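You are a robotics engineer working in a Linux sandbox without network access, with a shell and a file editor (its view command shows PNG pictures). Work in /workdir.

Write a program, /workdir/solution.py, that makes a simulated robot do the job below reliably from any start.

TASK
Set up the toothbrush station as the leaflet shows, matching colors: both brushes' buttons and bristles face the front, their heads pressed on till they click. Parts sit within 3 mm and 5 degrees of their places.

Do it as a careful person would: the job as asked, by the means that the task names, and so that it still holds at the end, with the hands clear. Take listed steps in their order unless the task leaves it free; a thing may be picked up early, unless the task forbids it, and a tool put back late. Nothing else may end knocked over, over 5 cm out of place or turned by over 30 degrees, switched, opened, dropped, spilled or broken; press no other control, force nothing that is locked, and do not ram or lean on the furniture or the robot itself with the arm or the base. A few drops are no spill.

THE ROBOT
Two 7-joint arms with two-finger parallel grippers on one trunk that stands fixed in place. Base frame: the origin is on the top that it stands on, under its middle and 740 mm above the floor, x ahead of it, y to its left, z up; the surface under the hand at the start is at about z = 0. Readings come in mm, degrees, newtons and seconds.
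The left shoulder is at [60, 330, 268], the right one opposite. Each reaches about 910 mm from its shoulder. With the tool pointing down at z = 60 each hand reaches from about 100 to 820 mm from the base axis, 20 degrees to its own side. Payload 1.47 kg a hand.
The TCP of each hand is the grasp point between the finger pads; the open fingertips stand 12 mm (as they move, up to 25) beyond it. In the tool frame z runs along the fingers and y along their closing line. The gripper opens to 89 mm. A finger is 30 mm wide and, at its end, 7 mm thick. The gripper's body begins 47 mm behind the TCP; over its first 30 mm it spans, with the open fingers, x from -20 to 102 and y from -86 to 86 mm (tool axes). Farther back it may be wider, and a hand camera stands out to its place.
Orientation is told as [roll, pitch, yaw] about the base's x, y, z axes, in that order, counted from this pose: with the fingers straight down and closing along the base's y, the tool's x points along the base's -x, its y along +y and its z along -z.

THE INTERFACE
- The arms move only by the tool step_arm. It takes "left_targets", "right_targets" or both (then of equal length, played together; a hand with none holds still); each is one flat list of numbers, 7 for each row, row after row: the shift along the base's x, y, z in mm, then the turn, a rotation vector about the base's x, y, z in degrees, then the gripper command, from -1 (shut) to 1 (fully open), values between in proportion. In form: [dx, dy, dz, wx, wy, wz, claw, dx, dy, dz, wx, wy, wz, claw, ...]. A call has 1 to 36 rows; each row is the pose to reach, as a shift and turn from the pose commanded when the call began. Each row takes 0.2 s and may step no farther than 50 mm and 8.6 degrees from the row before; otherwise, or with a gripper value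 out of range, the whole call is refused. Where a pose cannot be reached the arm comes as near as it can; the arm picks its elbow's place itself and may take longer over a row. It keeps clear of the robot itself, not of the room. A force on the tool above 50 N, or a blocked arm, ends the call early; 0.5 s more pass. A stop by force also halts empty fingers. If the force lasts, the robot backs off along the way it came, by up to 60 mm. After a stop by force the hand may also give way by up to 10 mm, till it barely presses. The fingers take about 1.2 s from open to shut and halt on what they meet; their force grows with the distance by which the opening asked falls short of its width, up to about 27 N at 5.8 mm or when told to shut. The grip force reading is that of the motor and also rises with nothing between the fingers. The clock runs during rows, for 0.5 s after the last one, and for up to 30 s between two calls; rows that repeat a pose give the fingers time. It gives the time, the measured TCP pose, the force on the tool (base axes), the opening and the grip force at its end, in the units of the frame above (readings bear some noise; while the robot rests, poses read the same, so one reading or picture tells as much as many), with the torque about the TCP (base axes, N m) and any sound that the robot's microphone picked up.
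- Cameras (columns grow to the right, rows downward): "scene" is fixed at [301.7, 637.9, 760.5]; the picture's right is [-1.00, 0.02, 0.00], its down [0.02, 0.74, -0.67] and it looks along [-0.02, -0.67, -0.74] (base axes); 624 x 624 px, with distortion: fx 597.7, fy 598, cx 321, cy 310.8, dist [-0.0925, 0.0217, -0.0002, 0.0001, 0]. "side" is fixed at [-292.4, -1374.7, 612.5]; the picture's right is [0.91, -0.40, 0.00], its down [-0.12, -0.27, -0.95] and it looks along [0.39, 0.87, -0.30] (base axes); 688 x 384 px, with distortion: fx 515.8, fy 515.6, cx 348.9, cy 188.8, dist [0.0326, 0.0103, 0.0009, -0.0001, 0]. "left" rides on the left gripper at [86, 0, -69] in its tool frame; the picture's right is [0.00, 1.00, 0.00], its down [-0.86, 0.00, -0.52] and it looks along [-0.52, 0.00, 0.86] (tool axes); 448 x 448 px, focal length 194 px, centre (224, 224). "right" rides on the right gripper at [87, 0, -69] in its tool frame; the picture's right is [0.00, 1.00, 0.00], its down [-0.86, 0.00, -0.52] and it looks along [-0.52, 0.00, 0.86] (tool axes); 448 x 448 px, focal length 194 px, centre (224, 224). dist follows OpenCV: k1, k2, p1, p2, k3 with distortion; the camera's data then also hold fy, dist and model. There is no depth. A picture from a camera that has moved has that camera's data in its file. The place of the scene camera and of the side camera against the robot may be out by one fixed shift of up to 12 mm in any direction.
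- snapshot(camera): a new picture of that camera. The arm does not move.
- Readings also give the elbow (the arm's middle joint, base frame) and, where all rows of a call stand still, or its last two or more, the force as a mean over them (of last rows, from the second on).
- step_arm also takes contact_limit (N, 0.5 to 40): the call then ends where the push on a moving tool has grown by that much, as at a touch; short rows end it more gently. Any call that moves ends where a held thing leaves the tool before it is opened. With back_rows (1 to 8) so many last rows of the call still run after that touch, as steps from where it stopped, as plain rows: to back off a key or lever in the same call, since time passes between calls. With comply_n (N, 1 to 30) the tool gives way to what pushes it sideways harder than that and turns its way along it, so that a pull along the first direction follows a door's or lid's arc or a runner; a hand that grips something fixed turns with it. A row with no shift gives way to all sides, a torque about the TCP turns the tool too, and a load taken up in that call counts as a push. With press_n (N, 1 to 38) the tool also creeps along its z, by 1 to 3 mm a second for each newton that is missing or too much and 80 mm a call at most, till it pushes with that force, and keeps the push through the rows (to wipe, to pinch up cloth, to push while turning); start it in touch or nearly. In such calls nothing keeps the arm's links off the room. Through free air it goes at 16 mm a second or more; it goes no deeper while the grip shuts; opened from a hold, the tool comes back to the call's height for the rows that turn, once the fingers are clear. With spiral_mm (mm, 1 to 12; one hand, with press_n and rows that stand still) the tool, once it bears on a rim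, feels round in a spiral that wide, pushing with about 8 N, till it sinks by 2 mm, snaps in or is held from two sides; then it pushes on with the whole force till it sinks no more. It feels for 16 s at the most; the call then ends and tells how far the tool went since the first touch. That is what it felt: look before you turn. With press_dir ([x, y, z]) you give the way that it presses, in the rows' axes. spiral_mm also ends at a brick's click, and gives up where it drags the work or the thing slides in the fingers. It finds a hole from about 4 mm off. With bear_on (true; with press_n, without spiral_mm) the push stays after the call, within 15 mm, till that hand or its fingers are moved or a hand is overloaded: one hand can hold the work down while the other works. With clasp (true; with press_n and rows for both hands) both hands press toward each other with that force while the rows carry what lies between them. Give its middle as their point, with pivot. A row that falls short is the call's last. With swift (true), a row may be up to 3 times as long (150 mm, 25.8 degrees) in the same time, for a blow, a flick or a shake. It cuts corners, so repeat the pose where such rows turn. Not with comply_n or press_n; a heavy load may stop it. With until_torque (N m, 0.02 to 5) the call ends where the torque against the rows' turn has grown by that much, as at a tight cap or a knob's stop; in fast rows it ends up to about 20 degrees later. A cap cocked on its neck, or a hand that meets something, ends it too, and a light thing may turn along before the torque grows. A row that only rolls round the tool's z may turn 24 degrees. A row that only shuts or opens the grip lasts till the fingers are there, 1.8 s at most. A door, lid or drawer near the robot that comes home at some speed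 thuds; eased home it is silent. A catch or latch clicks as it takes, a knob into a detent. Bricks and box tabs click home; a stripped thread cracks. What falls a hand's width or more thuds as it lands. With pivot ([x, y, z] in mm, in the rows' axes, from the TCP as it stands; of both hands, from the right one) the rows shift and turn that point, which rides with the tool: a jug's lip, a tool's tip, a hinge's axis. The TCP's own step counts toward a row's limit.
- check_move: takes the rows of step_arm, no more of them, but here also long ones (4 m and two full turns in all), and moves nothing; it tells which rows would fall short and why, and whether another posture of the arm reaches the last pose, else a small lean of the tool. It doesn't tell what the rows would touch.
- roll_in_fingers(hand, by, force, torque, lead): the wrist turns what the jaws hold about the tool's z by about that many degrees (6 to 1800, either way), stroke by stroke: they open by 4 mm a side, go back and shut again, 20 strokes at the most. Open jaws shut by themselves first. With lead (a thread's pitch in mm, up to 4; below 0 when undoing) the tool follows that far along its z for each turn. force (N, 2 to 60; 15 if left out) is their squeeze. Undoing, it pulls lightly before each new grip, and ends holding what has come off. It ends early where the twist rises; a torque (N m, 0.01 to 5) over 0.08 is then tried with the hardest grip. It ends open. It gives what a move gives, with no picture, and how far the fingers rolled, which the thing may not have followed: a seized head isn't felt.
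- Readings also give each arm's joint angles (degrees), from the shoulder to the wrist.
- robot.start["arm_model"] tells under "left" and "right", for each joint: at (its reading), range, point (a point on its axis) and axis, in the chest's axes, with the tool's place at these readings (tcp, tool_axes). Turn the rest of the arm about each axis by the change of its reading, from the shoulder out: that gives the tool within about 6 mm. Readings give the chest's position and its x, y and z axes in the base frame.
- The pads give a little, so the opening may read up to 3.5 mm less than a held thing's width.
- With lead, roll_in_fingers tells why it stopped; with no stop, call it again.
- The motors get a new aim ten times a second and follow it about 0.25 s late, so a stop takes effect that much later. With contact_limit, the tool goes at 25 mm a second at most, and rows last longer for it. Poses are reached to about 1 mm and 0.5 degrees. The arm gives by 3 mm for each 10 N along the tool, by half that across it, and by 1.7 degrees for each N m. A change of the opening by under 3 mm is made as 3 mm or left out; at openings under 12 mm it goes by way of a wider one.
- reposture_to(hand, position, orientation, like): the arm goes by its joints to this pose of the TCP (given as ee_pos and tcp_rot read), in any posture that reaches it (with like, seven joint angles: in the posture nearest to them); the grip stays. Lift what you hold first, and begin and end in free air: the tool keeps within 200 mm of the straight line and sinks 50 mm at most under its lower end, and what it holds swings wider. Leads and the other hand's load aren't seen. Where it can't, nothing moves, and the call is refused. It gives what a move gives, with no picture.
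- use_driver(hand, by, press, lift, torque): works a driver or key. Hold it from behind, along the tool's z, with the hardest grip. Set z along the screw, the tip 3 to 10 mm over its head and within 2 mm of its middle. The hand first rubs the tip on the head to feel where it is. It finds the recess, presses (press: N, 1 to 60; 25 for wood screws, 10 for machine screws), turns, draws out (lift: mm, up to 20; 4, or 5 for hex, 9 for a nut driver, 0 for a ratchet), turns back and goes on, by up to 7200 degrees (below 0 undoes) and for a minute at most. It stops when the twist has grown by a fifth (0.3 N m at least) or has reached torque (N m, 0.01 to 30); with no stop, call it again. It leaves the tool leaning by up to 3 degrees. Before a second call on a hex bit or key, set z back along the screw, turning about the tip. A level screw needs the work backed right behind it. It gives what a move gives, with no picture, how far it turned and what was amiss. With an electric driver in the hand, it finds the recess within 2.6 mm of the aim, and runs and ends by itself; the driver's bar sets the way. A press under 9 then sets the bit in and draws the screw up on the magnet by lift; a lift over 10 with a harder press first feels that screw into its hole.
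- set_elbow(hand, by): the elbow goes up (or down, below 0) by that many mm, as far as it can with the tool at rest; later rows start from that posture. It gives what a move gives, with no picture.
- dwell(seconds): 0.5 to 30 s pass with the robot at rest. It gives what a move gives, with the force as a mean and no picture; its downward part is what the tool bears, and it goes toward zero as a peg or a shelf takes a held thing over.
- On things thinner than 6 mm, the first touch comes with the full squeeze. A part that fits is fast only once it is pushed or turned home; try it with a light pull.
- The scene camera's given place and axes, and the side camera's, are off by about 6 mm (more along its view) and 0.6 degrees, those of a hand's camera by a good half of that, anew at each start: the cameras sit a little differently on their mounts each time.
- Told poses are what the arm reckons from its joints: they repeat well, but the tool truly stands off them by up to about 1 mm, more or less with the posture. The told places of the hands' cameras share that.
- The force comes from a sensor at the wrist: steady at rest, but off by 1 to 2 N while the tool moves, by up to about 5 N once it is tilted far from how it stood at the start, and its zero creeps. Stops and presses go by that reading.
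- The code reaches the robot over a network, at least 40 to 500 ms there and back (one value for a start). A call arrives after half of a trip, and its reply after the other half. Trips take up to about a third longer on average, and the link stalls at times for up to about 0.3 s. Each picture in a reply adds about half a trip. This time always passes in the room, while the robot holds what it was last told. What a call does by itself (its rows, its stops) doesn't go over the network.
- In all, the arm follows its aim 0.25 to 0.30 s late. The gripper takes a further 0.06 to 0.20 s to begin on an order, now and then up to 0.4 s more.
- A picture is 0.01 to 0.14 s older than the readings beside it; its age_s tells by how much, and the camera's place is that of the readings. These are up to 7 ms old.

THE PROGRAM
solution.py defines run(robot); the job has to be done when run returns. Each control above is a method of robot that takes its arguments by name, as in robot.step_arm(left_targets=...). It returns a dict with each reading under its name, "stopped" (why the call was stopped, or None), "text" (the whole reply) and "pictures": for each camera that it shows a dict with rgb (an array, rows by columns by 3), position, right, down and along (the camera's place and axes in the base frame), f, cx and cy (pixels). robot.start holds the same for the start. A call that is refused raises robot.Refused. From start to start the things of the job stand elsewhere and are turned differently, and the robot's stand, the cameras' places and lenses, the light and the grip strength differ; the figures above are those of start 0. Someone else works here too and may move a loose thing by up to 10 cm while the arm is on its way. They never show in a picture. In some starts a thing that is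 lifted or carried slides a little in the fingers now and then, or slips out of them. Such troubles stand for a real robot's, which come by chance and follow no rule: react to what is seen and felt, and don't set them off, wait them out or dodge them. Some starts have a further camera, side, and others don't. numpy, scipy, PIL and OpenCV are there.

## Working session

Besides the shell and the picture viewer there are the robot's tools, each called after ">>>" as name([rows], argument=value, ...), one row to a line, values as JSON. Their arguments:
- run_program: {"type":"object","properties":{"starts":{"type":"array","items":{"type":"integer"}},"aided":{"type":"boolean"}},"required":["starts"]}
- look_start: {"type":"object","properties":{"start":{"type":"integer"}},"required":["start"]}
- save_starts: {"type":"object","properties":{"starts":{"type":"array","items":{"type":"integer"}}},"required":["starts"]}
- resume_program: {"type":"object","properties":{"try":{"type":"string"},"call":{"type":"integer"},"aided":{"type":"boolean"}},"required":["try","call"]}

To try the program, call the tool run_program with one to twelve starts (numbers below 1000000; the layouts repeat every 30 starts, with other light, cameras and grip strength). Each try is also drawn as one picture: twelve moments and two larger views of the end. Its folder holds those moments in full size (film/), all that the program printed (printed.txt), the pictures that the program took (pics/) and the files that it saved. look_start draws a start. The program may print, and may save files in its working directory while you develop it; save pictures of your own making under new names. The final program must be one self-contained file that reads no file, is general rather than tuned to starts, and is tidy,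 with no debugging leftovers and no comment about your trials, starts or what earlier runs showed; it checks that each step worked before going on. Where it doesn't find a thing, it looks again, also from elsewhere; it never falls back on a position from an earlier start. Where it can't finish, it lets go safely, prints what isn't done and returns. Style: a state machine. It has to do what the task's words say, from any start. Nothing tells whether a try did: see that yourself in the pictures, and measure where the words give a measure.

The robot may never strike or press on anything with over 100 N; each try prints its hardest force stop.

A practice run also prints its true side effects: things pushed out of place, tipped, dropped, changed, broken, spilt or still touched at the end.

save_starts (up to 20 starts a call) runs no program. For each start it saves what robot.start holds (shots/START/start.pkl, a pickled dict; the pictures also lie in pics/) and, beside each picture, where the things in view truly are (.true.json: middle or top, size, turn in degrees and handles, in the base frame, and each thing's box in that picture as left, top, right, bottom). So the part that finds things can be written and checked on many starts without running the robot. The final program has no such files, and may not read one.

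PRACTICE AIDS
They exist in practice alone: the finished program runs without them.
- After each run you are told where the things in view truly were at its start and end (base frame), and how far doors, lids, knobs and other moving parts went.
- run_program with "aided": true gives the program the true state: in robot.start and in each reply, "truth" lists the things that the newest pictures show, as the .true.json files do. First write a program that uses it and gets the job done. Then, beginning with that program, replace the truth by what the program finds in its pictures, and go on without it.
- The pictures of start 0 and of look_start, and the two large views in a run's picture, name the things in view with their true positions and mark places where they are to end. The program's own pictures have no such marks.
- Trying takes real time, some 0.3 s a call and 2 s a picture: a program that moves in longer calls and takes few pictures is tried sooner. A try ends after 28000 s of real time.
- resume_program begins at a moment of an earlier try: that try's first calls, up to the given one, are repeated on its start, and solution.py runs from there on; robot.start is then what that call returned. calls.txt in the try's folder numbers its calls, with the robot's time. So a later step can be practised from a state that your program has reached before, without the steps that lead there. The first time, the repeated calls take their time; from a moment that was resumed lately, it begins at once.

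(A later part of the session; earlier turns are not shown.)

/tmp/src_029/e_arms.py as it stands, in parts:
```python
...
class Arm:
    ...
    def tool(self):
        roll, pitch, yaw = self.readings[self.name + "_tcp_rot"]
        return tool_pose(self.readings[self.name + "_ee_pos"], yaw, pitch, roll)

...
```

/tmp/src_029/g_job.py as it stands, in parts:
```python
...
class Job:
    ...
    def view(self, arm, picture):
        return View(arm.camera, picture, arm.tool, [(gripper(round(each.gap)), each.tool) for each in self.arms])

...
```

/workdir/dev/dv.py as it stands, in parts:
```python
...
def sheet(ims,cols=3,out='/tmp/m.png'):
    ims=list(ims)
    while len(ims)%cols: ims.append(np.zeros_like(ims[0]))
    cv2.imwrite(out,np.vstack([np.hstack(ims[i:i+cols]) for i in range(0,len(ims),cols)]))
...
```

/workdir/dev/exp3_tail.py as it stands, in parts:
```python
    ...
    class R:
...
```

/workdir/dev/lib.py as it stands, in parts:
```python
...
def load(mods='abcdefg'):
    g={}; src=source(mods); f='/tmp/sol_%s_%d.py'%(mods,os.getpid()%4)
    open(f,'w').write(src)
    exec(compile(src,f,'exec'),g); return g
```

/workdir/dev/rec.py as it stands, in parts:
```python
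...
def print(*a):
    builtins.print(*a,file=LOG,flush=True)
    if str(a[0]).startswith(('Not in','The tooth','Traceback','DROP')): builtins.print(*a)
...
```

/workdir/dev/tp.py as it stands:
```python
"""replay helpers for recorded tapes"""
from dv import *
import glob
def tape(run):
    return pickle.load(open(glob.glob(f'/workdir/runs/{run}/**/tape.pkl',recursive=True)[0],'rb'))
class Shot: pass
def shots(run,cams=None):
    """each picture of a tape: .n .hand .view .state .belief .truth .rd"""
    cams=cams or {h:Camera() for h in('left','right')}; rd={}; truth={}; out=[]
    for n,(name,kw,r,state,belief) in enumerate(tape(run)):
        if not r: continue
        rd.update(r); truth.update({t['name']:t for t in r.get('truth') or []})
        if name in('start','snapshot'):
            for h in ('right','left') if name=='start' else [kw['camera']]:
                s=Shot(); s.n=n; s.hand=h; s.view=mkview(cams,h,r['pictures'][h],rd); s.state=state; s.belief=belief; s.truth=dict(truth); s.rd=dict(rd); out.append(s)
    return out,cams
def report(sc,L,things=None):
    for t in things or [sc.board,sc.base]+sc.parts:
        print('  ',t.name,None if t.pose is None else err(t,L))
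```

View /tmp/m.png

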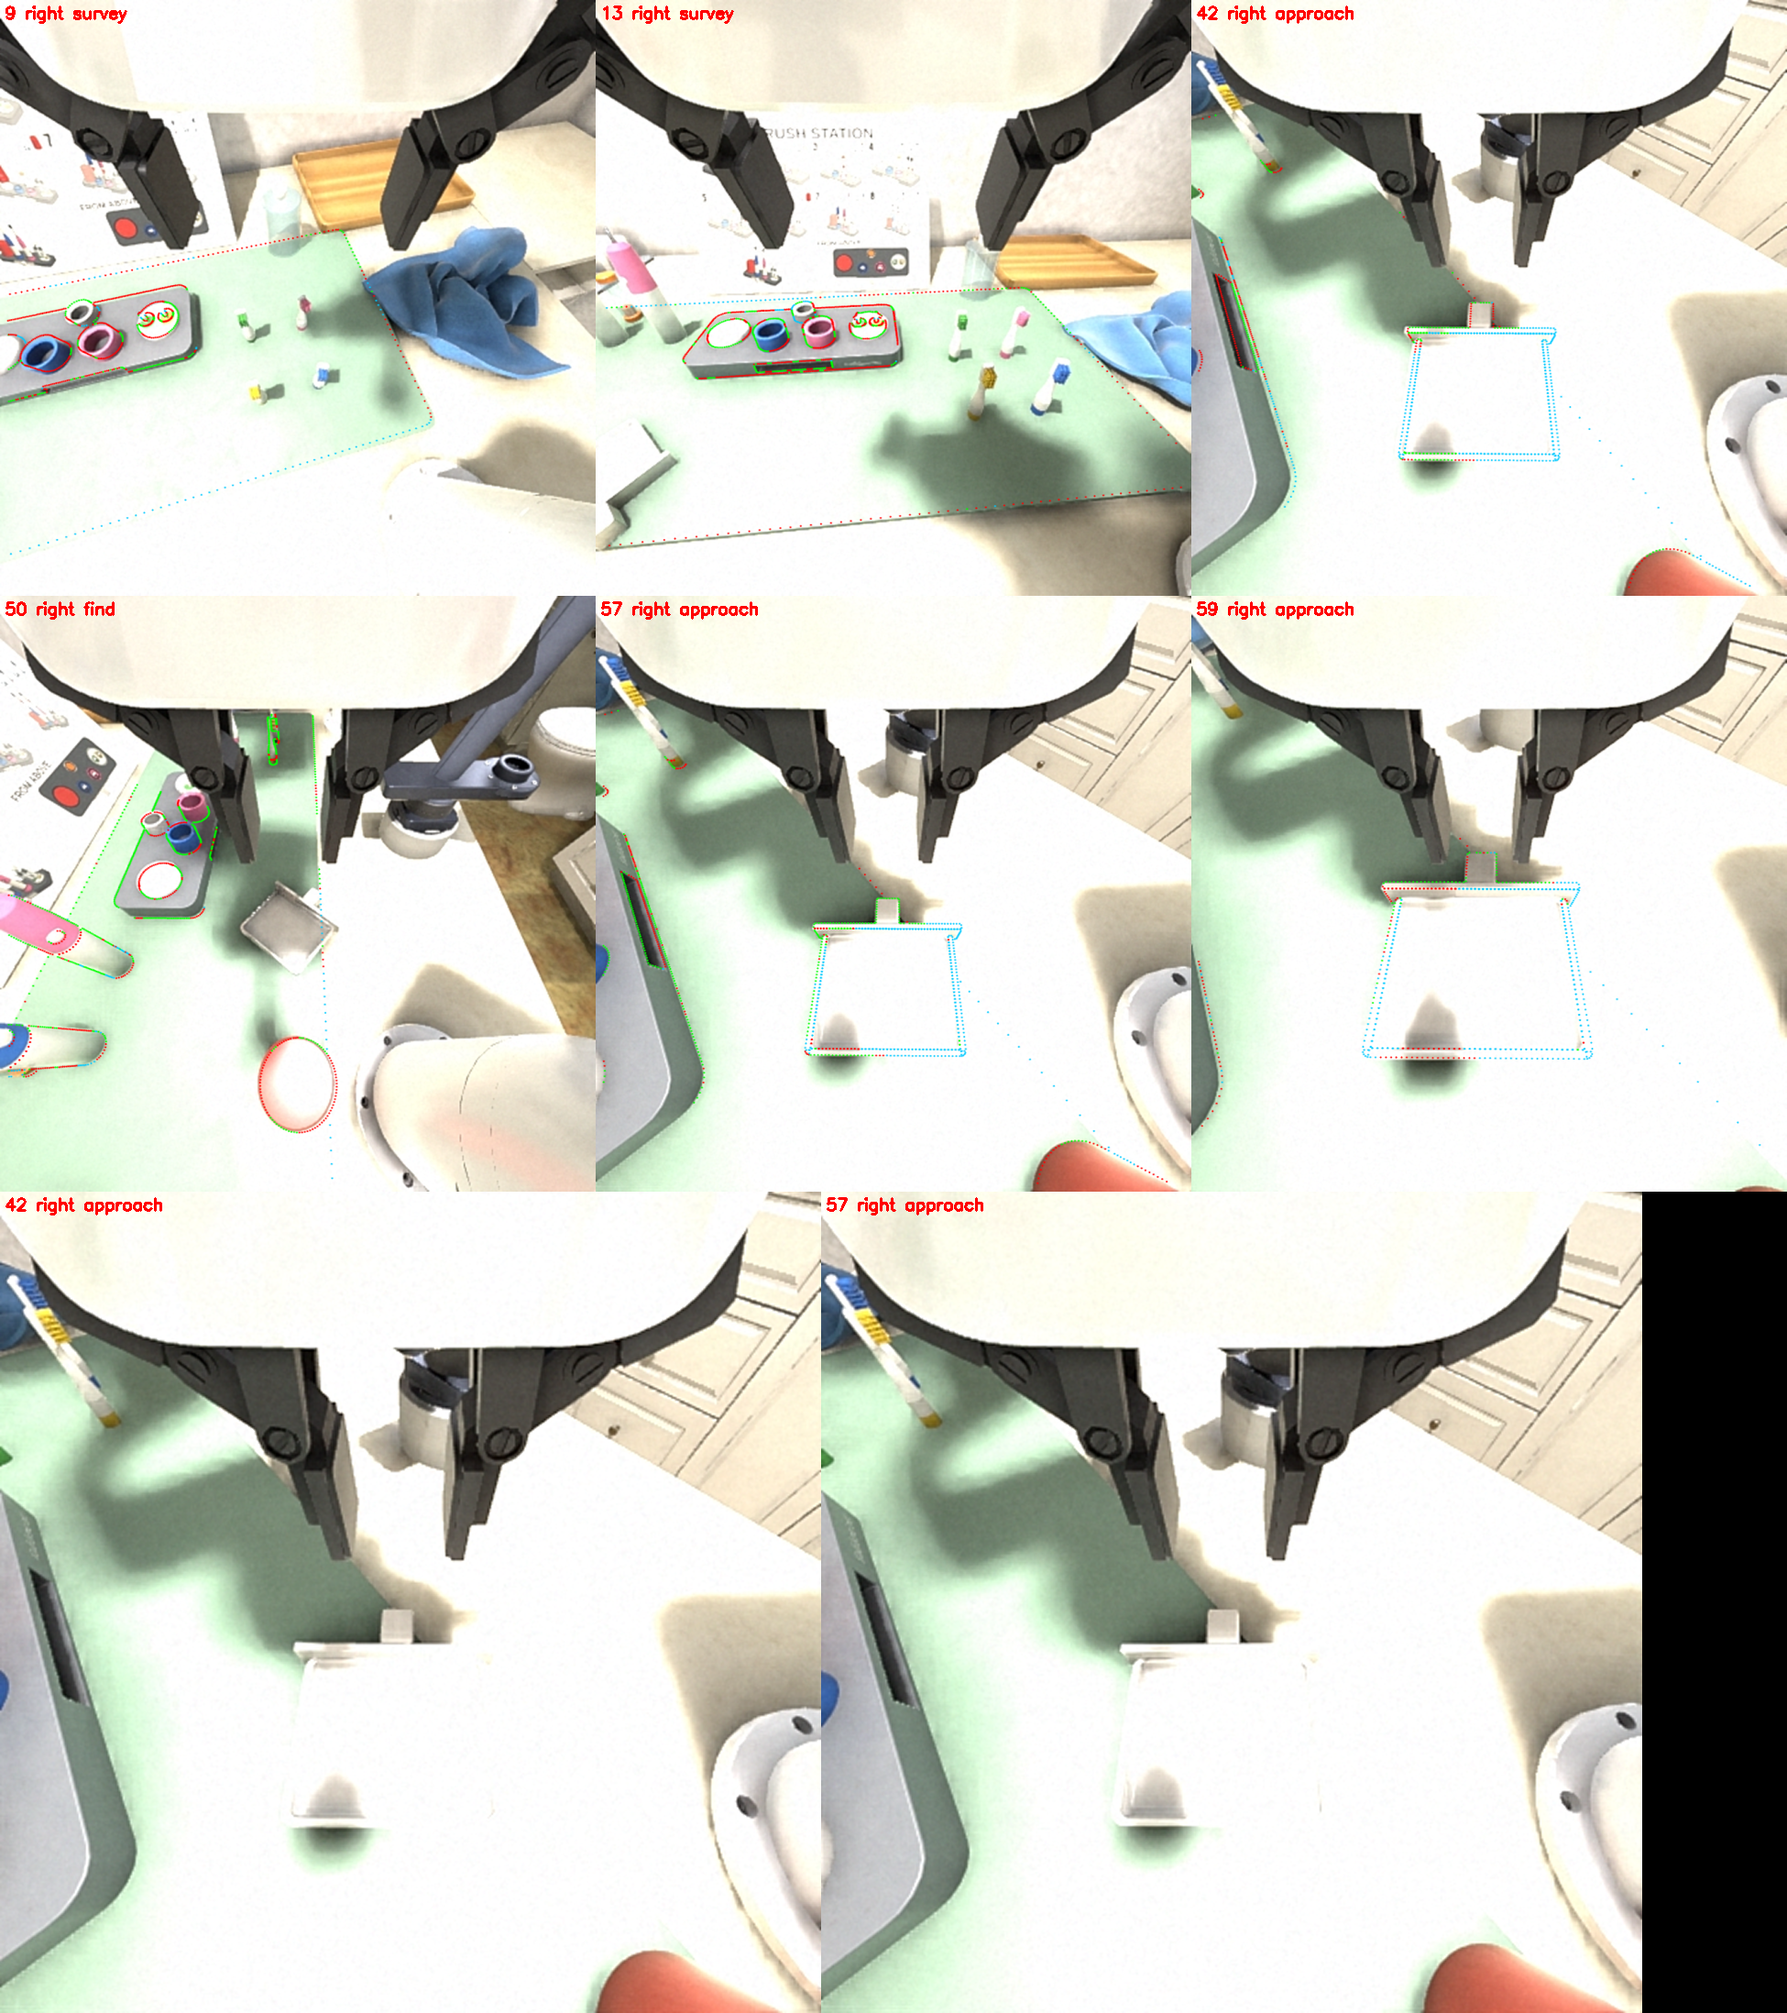

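```bash
cd /workdir/dev; export OMP_NUM_THREADS=1; cat > expo.py <<'EOF'
import pickle,glob,numpy as np,sys
rows=[]
for f in glob.glob('/workdir/shots/*/start.pkl'):
    st=pickle.load(open(f,'rb')); r=[int(f.split('/')[3])]
    for h in('left','right'):
        a=st['pictures'][h]['rgb'][:340]; r+=[(a.min(-1)>248).mean(),np.median(a)]
    rows.append(r)
rows=np.array(rows); np.set_printoptions(precision=2,suppress=True,linewidth=200); print(len(rows),sorted(rows[:,0].astype(int).tolist()))
print(rows[np.argsort(-rows[:,[1,3]].max(1))][:12]); print(rows[np.argsort(rows[:,[2,4]].min(1))][:6])
EOF
python expo.py; cat > t.py <<'EOF'
from show import *
for d in sorted(glob.glob('/workdir/runs/02[4-9]*/tape.pkl')):
    run=d.split('/')[3]; r={'left':[],'right':[]}
    for name,kw,rep,state,_ in tape(run):
        if name=='snapshot': a=rep['pictures'][kw['camera']]['rgb'][:300]; r[kw['camera']].append(((a.min(-1)>248).mean(),np.median(a)))
    print(run,*['%s clip %.2f max %.2f med %3.0f'%(h[0],np.mean(v,0)[0],np.max(v,0)[0],np.mean(v,0)[1]) for h,v in r.items() if v])
EOF
python t.py
```

```text
30 [0, 1, 2, 3, 4, 5, 6, 7, 8, 9, 10, 11, 12, 13, 14, 15, 16, 17, 18, 19, 20, 21, 22, 23, 24, 25, 26, 27, 28, 29]
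[[  6.     0.02 156.     0.01 150.  ]
 [ 29.     0.02 154.     0.   135.  ]
 [  7.     0.01 144.     0.01 132.  ]
 [ 18.     0.01 156.     0.   130.  ]
 [ 19.     0.01 148.     0.   135.  ]
 [ 26.     0.01 142.     0.   123.  ]
 [ 15.     0.01 145.     0.   131.  ]
 [  8.     0.   148.     0.01 162.  ]
 [ 16.     0.01 139.     0.   153.  ]
 [  0.     0.   120.     0.01 132.  ]
 [ 17.     0.   145.     0.   119.  ]
 [  4.     0.   142.     0.   132.  ]]
[[ 13.     0.   137.     0.   110.  ]
 [ 20.     0.   115.     0.   133.  ]
 [ 17.     0.   145.     0.   119.  ]
 [  0.     0.   120.     0.01 132.  ]
 [ 10.     0.   122.     0.   131.  ]
 [ 22.     0.   123.     0.   123.  ]]
024_start62 l clip 0.01 max 0.04 med 151 r clip 0.00 max 0.01 med 143
024_start67 l clip 0.00 max 0.04 med 150 r clip 0.00 max 0.03 med 138
024_start72 l clip 0.00 max 0.00 med 128 r clip 0.00 max 0.05 med 153
024_start78 l clip 0.00 max 0.00 med 119 r clip 0.01 max 0.07 med 156
025_start33 l clip 0.01 max 0.04 med 141 r clip 0.00 max 0.01 med 152
025_start39 l clip 0.00 max 0.01 med 139 r clip 0.00 max 0.00 med 138
025_start43 l clip 0.01 max 0.04 med 138 r clip 0.00 max 0.00 med 117
025_start47 l clip 0.00 max 0.06 med 137 r clip 0.00 max 0.02 med 148
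026_start61 l clip 0.01 max 0.14 med 149 r clip 0.00 max 0.04 med 152
026_start65 l clip 0.00 max 0.01 med 136 r clip 0.00 max 0.01 med 135
026_start68 l clip 0.01 max 0.07 med 152 r clip 0.08 max 0.44 med 186
026_start74 l clip 0.00 max 0.02 med 135 r clip 0.01 max 0.03 med 162
027_start100 l clip 0.00 max 0.04 med 132 r clip 0.00 max 0.00 med 145
027_start108 l clip 0.00 max 0.00 med 136 r clip 0.00 max 0.00 med 154
027_start110 l clip 0.00 max 0.03 med 145 r clip 0.00 max 0.05 med 154
027_start112 l clip 0.01 max 0.16 med 141 r clip 0.01 max 0.05 med 154
027_start113 l clip 0.00 max 0.01 med 140 r clip 0.00 max 0.02 med 161
027_start114 l clip 0.00 max 0.02 med 136 r clip 0.00 max 0.00 med 136
027_start74 l clip 0.00 max 0.00 med 136 r clip 0.02 max 0.10 med 159
027_start96 l clip 0.06 max 0.32 med 185 r clip 0.07 max 0.35 med 182
028_start120 l clip 0.01 max 0.05 med 152 r clip 0.01 max 0.04 med 149
028_start123 l clip 0.01 max 0.05 med 153 r clip 0.00 max 0.03 med 153
028_start124 l clip 0.00 max 0.00 med 134 r clip 0.00 max 0.01 med 146
028_start129 l clip 0.00 max 0.01 med 136 r clip 0.00 max 0.03 med 138
028_start131 l clip 0.01 max 0.06 med 142 r clip 0.00 max 0.02 med 151
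028_start133 l clip 0.00 max 0.01 med 136 r clip 0.00 max 0.00 med 130
028_start135 l clip 0.00 max 0.00 med 128 r clip 0.01 max 0.06 med 153
028_start136 l clip 0.00 max 0.00 med 144 r clip 0.00 max 0.03 med 157
029_start137 l clip 0.01 max 0.06 med 133 r clip 0.00 max 0.03 med 142
029_start139 l clip 0.00 max 0.01 med 136 r clip 0.00 max 0.00 med 144
029_start145 l clip 0.00 max 0.02 med 143 r clip 0.00 max 0.03 med 157
029_start146 l clip 0.00 max 0.01 med 148 r clip 0.03 max 0.31 med 160
029_start147 l clip 0.00 max 0.02 med 143 r clip 0.00 max 0.02 med 154
029_start148 l clip 0.00 max 0.03 med 135 r clip 0.00 max 0.00 med 135
029_start149 l clip 0.00 max 0.02 med 126 r clip 0.00 max 0.01 med 139
029_start165 l clip 0.01 max 0.12 med 155 r clip 0.44 max 0.78 med 244
```

```bash
cd /workdir/dev; export OMP_NUM_THREADS=1; cat > t.py <<'EOF'
from show import *
ims=[]
for run in ('029_start165','026_start68','027_start96','028_start135'):
    S,cams=shots(run); R=[s for s in S if s.hand=='right']
    for s in (R[0],R[1],R[3],R[10],R[-2]):
        im=np.ascontiguousarray(cv2.resize(s.view.rgb[::-1,::-1,::-1].astype(np.uint8),None,fx=.8,fy=.8,interpolation=cv2.INTER_AREA)); cv2.putText(im,f'{run} {s.n}',(5,20),0,.6,(0,0,255),2); ims.append(im)
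    print(run,R[0].view.tool[:3,3])
sheet(ims,5)
EOF
python t.py
```

```text
029_start165 [ 359.6 -155.7  362.2]
026_start68 [ 351.3 -301.1  362. ]
027_start96 [ 431.1 -331.2  290.9]
028_start135 [ 405.6 -222.   322.8]
```

View /tmp/m.png

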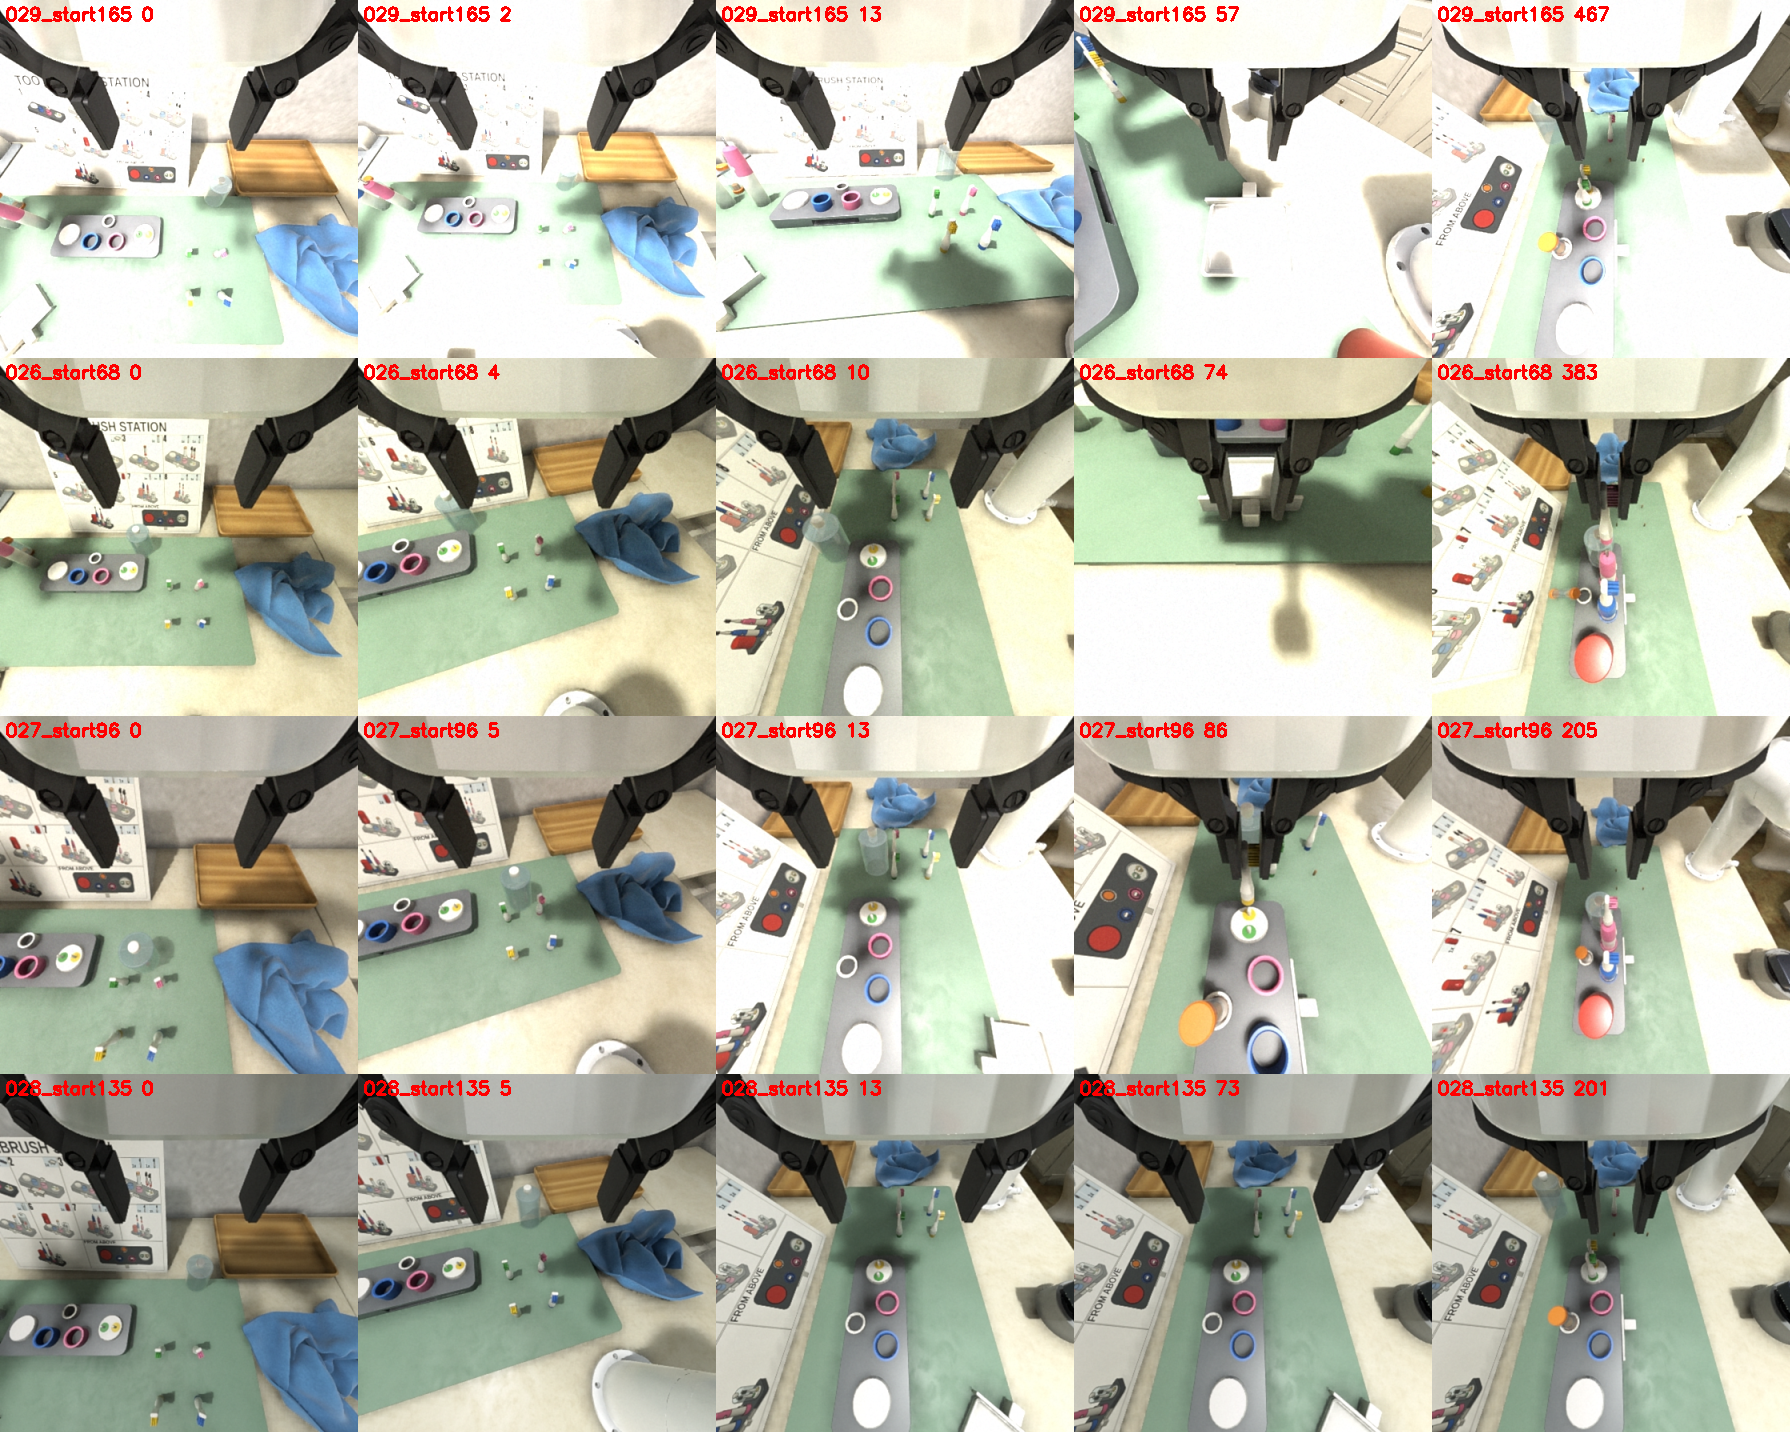

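```bash
cd /workdir; ls; wc -l src/*.py; cat src/a_geom.py src/b_things.py
```

```text
dev
pics
runs
shots
solution.py
src
start0
summ.py
   192 src/a_geom.py
   193 src/b_things.py
   410 src/c_sight.py
   299 src/d_scene.py
   152 src/e_arms.py
   390 src/f_plan.py
   444 src/g_job.py
  2080 total
"""Sets up the toothbrush station: a state machine over two arms, guided by the hand cameras."""
import heapq
import itertools
import re
from collections import Counter, namedtuple
from contextlib import suppress
from functools import cached_property, lru_cache, partial

import cv2
import numpy as np
from scipy.spatial.transform import Rotation

# ---------------------------------------------------------------------- poses (4 x 4; mm and degrees)

X, Y, Z = np.eye(3)
SAME = np.eye(4)


def pose(at=(0, 0, 0), turn=(0, 0, 0)):
    """A pose from a place and a rotation vector."""
    out = np.eye(4)
    out[:3, :3] = cv2.Rodrigues(np.radians(np.array(turn, float)))[0]
    out[:3, 3] = at
    return out


def spin(axis, angle):
    return pose(turn=axis * angle)


def raised(p, by):
    return pose(Z * by) @ p


def backed(p, by):
    return p @ pose(-Z * by)


def inverse(p):
    out = np.eye(4)
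    out[:3, :3] = p[:3, :3].T
    out[:3, 3] = -p[:3, :3].T @ p[:3, 3]
    return out


def apply(p, points):
    return np.asarray(points, float) @ p[:3, :3].T + p[:3, 3]


def unit(v):
    return v / np.maximum(np.linalg.norm(v, axis=-1, keepdims=True), 1e-9)


def turn_between(a, b):
    """The rotation vector, in base axes, that takes pose a's axes to pose b's."""
    return Rotation.from_matrix(b[:3, :3] @ a[:3, :3].T).as_rotvec(degrees=True)


def angle_between(a, b):
    return float(np.linalg.norm(turn_between(a, b)))


def distance(a, b):
    return float(np.linalg.norm(a[:3, 3] - b[:3, 3]))


def blend(a, b, share):
    out = pose(turn=turn_between(a, b) * share) @ a
    out[:3, 3] = a[:3, 3] + (b[:3, 3] - a[:3, 3]) * share
    return out


def lean(p):
    """The angle of a pose's z from straight up."""
    return float(np.degrees(np.arccos(np.clip(p[2, 2], -1, 1))))


def lean_and_yaw(p):
    """Splits a pose's turn into a yaw and the level rotation vector that then tips it."""
    tip = unit(np.cross(Z, p[:3, 2])) * lean(p)
    level = pose(turn=-tip) @ p
    return tip, float(np.degrees(np.arctan2(level[1, 0], level[0, 0])))


def upright(p):
    return pose(p[:3, 3], Z * lean_and_yaw(p)[1])


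def nearest_turn(angle, to=0.0):
    return to + (angle - to + 180) % 360 - 180


DOWN = spin(Y, 180)


def tool_pose(at, yaw=0.0, pitch=0.0, roll=0.0):
    return pose(at) @ spin(Z, yaw) @ spin(Y, pitch) @ spin(X, roll) @ DOWN


# ---------------------------------------------------------------------- convex solids

class Solid:
    """A convex solid lofted through a stack of outlines, with sample points along its edges."""

    def __init__(self, rings, material, step=2.0):
        rings = np.array(rings, float)
        k, n, _ = rings.shape
        self.rings, self.material, self.corners = rings, material, rings.reshape(-1, 3)
        self.middle = self.corners.mean(0)
        self.radius = np.linalg.norm(self.corners - self.middle, axis=1).max()
        ahead = np.roll(rings, -1, axis=1)
        sides = np.cross(ahead[:-1] - rings[:-1], rings[1:] - rings[:-1]).reshape(-1, 3)
        caps = [np.cross(r - r.mean(0), a - r.mean(0)).sum(0) for r, a in zip(rings[[0, -1]], ahead[[0, -1]])]
        anchors = np.vstack([rings[:-1].reshape(-1, 3), rings[0, :1], rings[-1, :1]])
        normals = unit(np.vstack([sides, caps]))
        self.normals = normals * np.sign(((anchors - self.middle) * normals).sum(1))[:, None]
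        self.offsets = (anchors * self.normals).sum(1)
        side = np.arange((k - 1) * n).reshape(k - 1, n)
        layers = np.vstack([np.full(n, side.size), side, np.full(n, side.size + 1)])
        starts = np.vstack([self.corners, rings[:-1].reshape(-1, 3)])
        spans = np.vstack([ahead.reshape(-1, 3), rings[1:].reshape(-1, 3)]) - starts
        faces = np.vstack([np.stack([layers[:-1].ravel(), layers[1:].ravel()], 1),
                           np.stack([side.ravel(), np.roll(side, 1, axis=1).ravel()], 1)])
        counts = np.maximum(1, np.round(np.linalg.norm(spans, axis=1) / step)).astype(int)
        edge = np.repeat(np.arange(len(counts)), counts)
        share = np.concatenate([(np.arange(c) + 0.5) / c for c in counts])
        self.points = starts[edge] + spans[edge] * share[:, None]
        self.spans = spans[edge] / counts[edge, None]
        self.faces = faces[edge]
        self.sharp = (self.normals[self.faces[:, 0]] * self.normals[self.faces[:, 1]]).sum(1) < 0.6

    def outline(self, eye):
        """Which edge samples lie on the silhouette or on a crease that faces the eye.

        The glossy grey faces mirror the board at a glancing angle, and then count as turned away.
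        """
        glance = 0.3 * np.linalg.norm(eye - self.middle) * (self.material == "grey")
        front = (self.normals @ eye - self.offsets > glance)[self.faces]
        return (front[:, 0] != front[:, 1]) | (self.sharp & front[:, 0])

    def hit(self, eye, rays):
        """How far along each unit ray the solid begins (inf where it is missed)."""
        depth = np.full(len(rays), np.inf)
        to = self.middle - eye
        near = np.flatnonzero(to @ to - (rays @ to) ** 2 < self.radius ** 2)
        if len(near):
            rate = rays[near] @ self.normals.T
            at = (self.offsets - self.normals @ eye) / np.where(rate == 0, 1e-12, rate)
            enter = np.where(rate < 0, at, -np.inf).max(1)
            leave = np.where(rate >= 0, at, np.inf).min(1)
            depth[near] = np.where((enter < leave) & (enter > 0), enter, np.inf)
        return depth

    def room(self, points):
        """A lower bound of each point's distance from the solid (below 0 inside)."""
        return (points @ self.normals.T - self.offsets).max(1)

    def skin(self, count):
        """Points spread over the surface, and their outward normals."""
        rings = np.vstack([self.rings[:1] * 0 + self.rings[0].mean(0), self.rings,
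                           self.rings[:1] * 0 + self.rings[-1].mean(0)])
        ahead = np.roll(rings, -1, axis=1)
        triangles = np.concatenate([np.stack([rings[:-1], ahead[:-1], rings[1:]], 2),
                                    np.stack([ahead[1:], rings[1:], ahead[:-1]], 2)]).reshape(-1, 3, 3)
        areas = np.linalg.norm(np.cross(triangles[:, 1] - triangles[:, 0], triangles[:, 2] - triangles[:, 0]), axis=1)
        chosen = np.searchsorted(np.cumsum(areas) / areas.sum(), (np.arange(count) + 0.5) / count)
        shares = np.random.default_rng(0).dirichlet(np.ones(3), count)
        points = (triangles[chosen] * shares[:, :, None]).sum(1)
        return points, self.normals[(points @ self.normals.T - self.offsets).argmax(1)]


def lathe(profile, material, place=SAME, sides=32):
    """A solid of revolution about z from (z, radius) pairs."""
    angles = np.arange(sides) * 2 * np.pi / sides
    grow = 2 / (1 + np.cos(np.pi / sides))
    rings = [np.stack([r * grow * np.cos(angles), r * grow * np.sin(angles), np.full(sides, z)], 1)
             for z, r in profile]
    return Solid(apply(place, rings), material)


def block(xs, ys, zs, material, corner=0.0, place=SAME, step=2.0):
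    """A box whose edges along z are rounded by corner."""
    outline = [(xs[i] + corner * (np.cos(a) + 1 - 2 * i), ys[j] + corner * (np.sin(a) + 1 - 2 * j))
               for quarter, (i, j) in enumerate([(1, 1), (0, 1), (0, 0), (1, 0)])
               for a in np.radians(90 * quarter + np.linspace(0, 90, 6 if corner else 1))]
    return Solid(apply(place, [[(x, y, z) for x, y in outline] for z in zs]), material, step)


def wedge(*layers):
    """A solid of the gripper through level rectangles, each given as (z, xs, ys)."""
    return Solid([[(xs[1], ys[1], z), (xs[0], ys[1], z), (xs[0], ys[0], z), (xs[1], ys[0], z)]
                  for z, xs, ys in layers], "hidden", step=50)


# ---------------------------------------------------------------------- the things and the gripper
# A part's own frame has its origin at its foot, x to its back, y to its left and z up.

BOARD_TOP = 8.0
STANDING = 8.5
BOARD_HALF = np.array([160.0, 390.0])
BASE_TOP = 26.0

# Where the fingers may take a part: a point midway between them, the width there, how far the tips go past the
# point, the yaws of the hand that are allowed (None: any), a cost, and whether the pads square it by flat faces.
Hold = namedtuple("Hold", "at width depth yaws cost flat", defaults=[False])

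# Where a part belongs: on what, its place there, the way in, that way's length past the mouth, from how
# far out the part starts along it, and how high above its resting place it goes in.
Seat = namedtuple("Seat", "on at way length hover lift", defaults=[0])


class Thing:
    """A rigid thing, searched for by its first solid in steps of grain.

    Its pose is in the base frame, or in the tool's frame while an arm holds it. A thing that is round has no
    face; one that is round but for a button or bristles has these as its mark. Sand marks a timer's lower end,
    and only the taper tells a cup's ends apart.
    """

    def __init__(self, name, solids, grain, holds=(), seat=None, faced=True, mark=None, sand=None, tapered=False):
        self.name, self.solids, self.holds, self.seat = name, solids, holds, seat
        self.faced, self.mark, self.sand, self.tapered = faced, mark, sand, tapered
        self.key, self.grain, self.lit = solids[0], grain, [solid for solid in solids if solid.material == "lit"]
        self.corners, self.bulk = np.vstack([s.corners for s in solids]), max(solids, key=lambda s: s.radius)
        self.low, self.high = self.corners.min(0), self.corners.max(0)
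        self.middle = self.pivot = (self.low + self.high) / 2
        self.pose = self.holder = None
        self.placed = self.clicked = self.mark_seen = False

    @property
    def clicks(self):
        """Whether it is a push fit on another part."""
        return self.seat.on.seat is not None

    @property
    def slides(self):
        """Whether it goes into its seat from the side."""
        return not self.seat.way[2]

    @property
    def see_through(self):
        return self.key.material == "lid"

    @property
    def centre(self):
        return apply(self.pose, self.middle)

    @property
    def reversed(self):
        """Its pose when turned end for end where it rests."""
        if abs(self.pose[2, 2]) > 0.7:
            return self.pose @ pose(2 * self.middle) @ spin(Y, 180)
        return pose(self.centre) @ spin(Z, 180) @ pose(-self.centre) @ self.pose

    @lru_cache(None)
    def cloud(self):
        """Surface points a few millimetres apart."""
        points = np.vstack([s.points for s in self.solids] + [s.skin(int(s.radius ** 2) + 20)[0] for s in self.solids])
        return points[np.unique(np.round(points / max(4.0, self.grain * 0.7)), axis=0, return_index=True)[1]]

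    @lru_cache(None)
    def probes(self, only=None):
        """Surface points that show, with their normals and tints: all over the thing, or only on one solid."""
        found, solids = [], [only] if only else [s for s in self.solids if s.material not in ("lit", "tube")]
        for solid in solids:
            points, normals = solid.skin(max(32, 160 // len(solids), int(2 * solid.radius)))
            bare = np.all([other.room(points + normals * 0.5) > 0 for other in self.solids], axis=0)
            tints = np.full(bare.sum(), TINT_OF[MATERIALS.index(solid.material)], np.int32)
            found.append((points[bare].astype(np.float32), normals[bare].astype(np.float32), tints))
        return [np.concatenate(column) for column in zip(*found)]


def make_walls(board):
    """What stands round the board and is kept clear of: the table, the leaflet, and what lies past either end."""
    x, y = BOARD_HALF
    walls = [wedge((-100, (-900, 900), (-900, 900)), (-BOARD_TOP, (-900, 900), (-900, 900))),
             wedge((-100, (-x, x), (-y, y)), (0, (-x, x), (-y, y))),
             wedge((-BOARD_TOP, (x + 16, x + 400), (-260, 260)), (265, (x + 150, x + 400), (-260, 260)))]
    walls += [wedge((-BOARD_TOP, (-x, x + 400), sorted((side * (y + 12), side * 900))),
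                    (80, (-x, x + 400), sorted((side * (y + 70), side * 900)))) for side in (1, -1)]
    return [Solid(apply(board.pose, wall.rings), "hidden", step=500) for wall in walls]


def make_board():
    return Thing("board", [block((-160, 160), (-390, 390), (-BOARD_TOP, 0), "board", 12, step=8)], 24)


def make_base():
    solids = [lathe([(BASE_TOP, 18.5), (48, 18.5)], colour, pose((-18, y, 0)))
              for colour, y in (("pink", -30), ("blue", 30))]
    solids += [block((-50, 50), (-130, 130), (0, BASE_TOP), "grey", 15),
               block((-50.05, -49), (-46.2, 46.2), (4.2, 19), "black"),
               lathe([(BASE_TOP, 15), (42, 15)], "white", pose((31, 0, 0)))]
    solids += [lathe([(BASE_TOP, 25), (30, 25), (34, 23)], "white", pose((0, y, 0))) for y in (92, -92)]
    for colour, y in (("green", -80), ("yellow", -104)):
        solids += [lathe([(33, 9.3), (34.1, 9.3)], colour, pose((0, y, 0)), 16),
                   lathe([(34, 2.5), (48, 2.5), (50, 1)], "white", pose((0, y, 0)), 8)]
    return Thing("base", solids, 8)


def make_drawer(base):
    tray, plate, knob = ((0, 72.4), (-44.7, 44.7)), ((-4, 0), (-50, 50)), ((-24, -4), (-8, 8))
    solids = [block(*tray, (0, 11.9), "white", 3), block(*plate, (0, 18.4), "white"), block(*knob, (0, 17.9), "white")]
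    rim = [((69.4, 72.4), (-42, 42)), ((2, 70), (41.7, 44.7)), ((2, 70), (-44.7, -41.7))]
    solids += [block(*face, (z - 0.1, z), "lit") for face, z in [(plate, 18.5), (knob, 18)] + [(r, 12) for r in rim]]
    holds = [Hold(at, 16, depth, (yaw,), cost + yaw / 60, True)
             for at, depth, cost in (((-22.5, 0, 10), 7, 0), ((-20, 0, 9), 3, 2)) for yaw in (0, 180)]
    holds += [Hold((34.2, y, 8), 76.4, 5, (90, -90), 6) for y in (27, -27)]
    return Thing("drawer", solids, 8, holds, Seat(base, (-50, 0, 4.2), X, 72.4, 90, 1.8))


def make_timer(base):
    solids = [lathe([(71, 11), (80, 11)], "orange"), lathe([(0, 11), (9, 11)], "orange"),
              lathe([(9, 9.8), (71, 9.8)], "tube")]
    holds = [Hold((0, 0, 68), 21.6, 15, None, 0), Hold((0, 0, 45), 21.6, 10, None, 2),
             Hold((0, 0, 14), 21.6, 12, None, 3)]
    return Thing("sand timer", solids, 4, holds, Seat(base, (31, 0, BASE_TOP), -Z, 16, 46), faced=False, sand=16 * Z)


def make_head(colour, seat):
    solids = [block((-11, -2.3), (-4, 4), (59.5, 76), colour),
              lathe([(0, 6.3), (1, 6.9), (10, 6.9)], colour, sides=16),
              lathe([(10, 7), (24, 7), (36, 4.6)], "white", sides=16),
              lathe([(36, 4.6), (54.5, 3.2)], "white", sides=16),
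              block((-2.3, 2.6), (-5.3, 5.3), (54.5, 77.5), "white", 1.5)]
    holds = [Hold((-4.2, 0, 68), 14, 11, (90, -90), 0, True), Hold((0, 0, 16), 14, 6, None, 32)]
    return Thing(colour + " head", solids, 3, holds, seat, mark=solids[0])


def make_cover(base):
    solids = [lathe([(90, 28.4), (93.5, 28.2), (95.5, 26.5)], "lid"), lathe([(0, 28.9), (90, 28.9)], "glass"),
              lathe([(96, 8.4), (99, 9.3), (106.8, 9.3), (109, 8), (110, 4.5)], "white", sides=16)]
    holds = [Hold((0, 0, 104), 18, 6, None, 0), Hold((0, 0, 72), 58, 12, None, 6)]
    return Thing("cover", solids, 4, holds, Seat(base, (0, -92, BASE_TOP), -Z, 8, 110), faced=False)


def make_cup(base):
    holds = [Hold((0, 0, 68), 53.5, 12, None, 0), Hold((0, 0, 48), 54.5, 12, None, 2),
             Hold((0, 0, 16), 56, 12, None, 3)]
    return Thing("cup", [lathe([(0, 28.3), (78.5, 25.9), (80, 24.4)], "red")], 8, holds,
                 Seat(base, (0, 92, BASE_TOP), -Z, 8, 36), faced=False, tapered=True)


def make_handle(colour, base, y):
    button = pose((0, 0, 103.1), (0, -90, 0))
    solids = [lathe([(85, 14), (110, 13.25), (139.6, 10.95), (146.6, 6.3)], colour),
              lathe([(0, 13), (2, 14), (85, 14)], "white"),
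              lathe([(146.6, 2.5), (162.4, 2.5), (165, 1)], "steel", sides=8),
              lathe([(12, 5.1), (14.6, 5.1)], "white", button, 16)]
    holds = [Hold((0, 0, 128), 24.4, 13, (0, 15, -15, 30, -30), 0), Hold((0, 0, 128), 24.4, 13, None, 13),
             Hold((0, 0, 66), 28, 8, None, 14)]
    return Thing(colour + " handle", solids, 5, holds, Seat(base, (-18, y, BASE_TOP), -Z, 22, 50),
                 mark=lathe([(14, 3.2), (14.6, 3.2)], "white", button, 16))


def make_parts(base):
    """The parts in the leaflet's order."""
    pink, blue = make_handle("pink", base, -30), make_handle("blue", base, 30)
    spares = [make_head(colour, Seat(base, (0, y, 34), -Z, 16, 42)) for colour, y in (("yellow", -104), ("green", -80))]
    heads = [make_head(colour, Seat(handle, (0, 0, 146.6), -Z, 18.4, 44))
             for colour, handle in (("blue", blue), ("pink", pink))]
    return [make_drawer(base), make_timer(base), *spares, make_cover(base), make_cup(base), pink, blue, *heads]


def tip_reach(gap):
    """How far the fingertips stand beyond the TCP at this opening."""
    return float(np.sqrt(55 ** 2 - (gap / 2 - 8.9) ** 2) - 30)


@lru_cache(None)
def gripper(gap):
    """The hand's solids in the tool frame, for an opening in whole millimetres."""
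    tip, half, elbow, wide, link = tip_reach(gap), gap / 2, 53 + 0.4 * gap, (-15, 15), (-17, 17)
    solids = []
    for side in (1, -1):
        def across(inner, outer):
            return sorted((side * inner, side * outer))
        solids += [wedge((tip - 6, wide, across(half, half + 7)), (tip, wide, across(half, half + 7))),
                   wedge((tip - 38, wide, across(half, half + 12)), (tip - 6, wide, across(half, half + 12))),
                   wedge((tip - 58, link, across(half, elbow)), (tip - 38, link, across(half, half + 18))),
                   wedge((-70, link, across(10, elbow)), (tip - 58, link, across(half, elbow)))]
    return solids + [wedge((-130, (-37, 37), (-52, 52)), (-47, (-26.5, 26.5), (-52, 52))),
                     wedge((-120, (-60, -30), (-25, 25)), (-75, (-60, -30), (-25, 25))),
                     wedge((-130, (30, 108), (-16, 16)), (-96, (30, 108), (-16, 16)), (-58, (68, 108), (-16, 16))),
                     lathe([(-300, 62), (-170, 62), (-130, 48)], "hidden", sides=8)]
```

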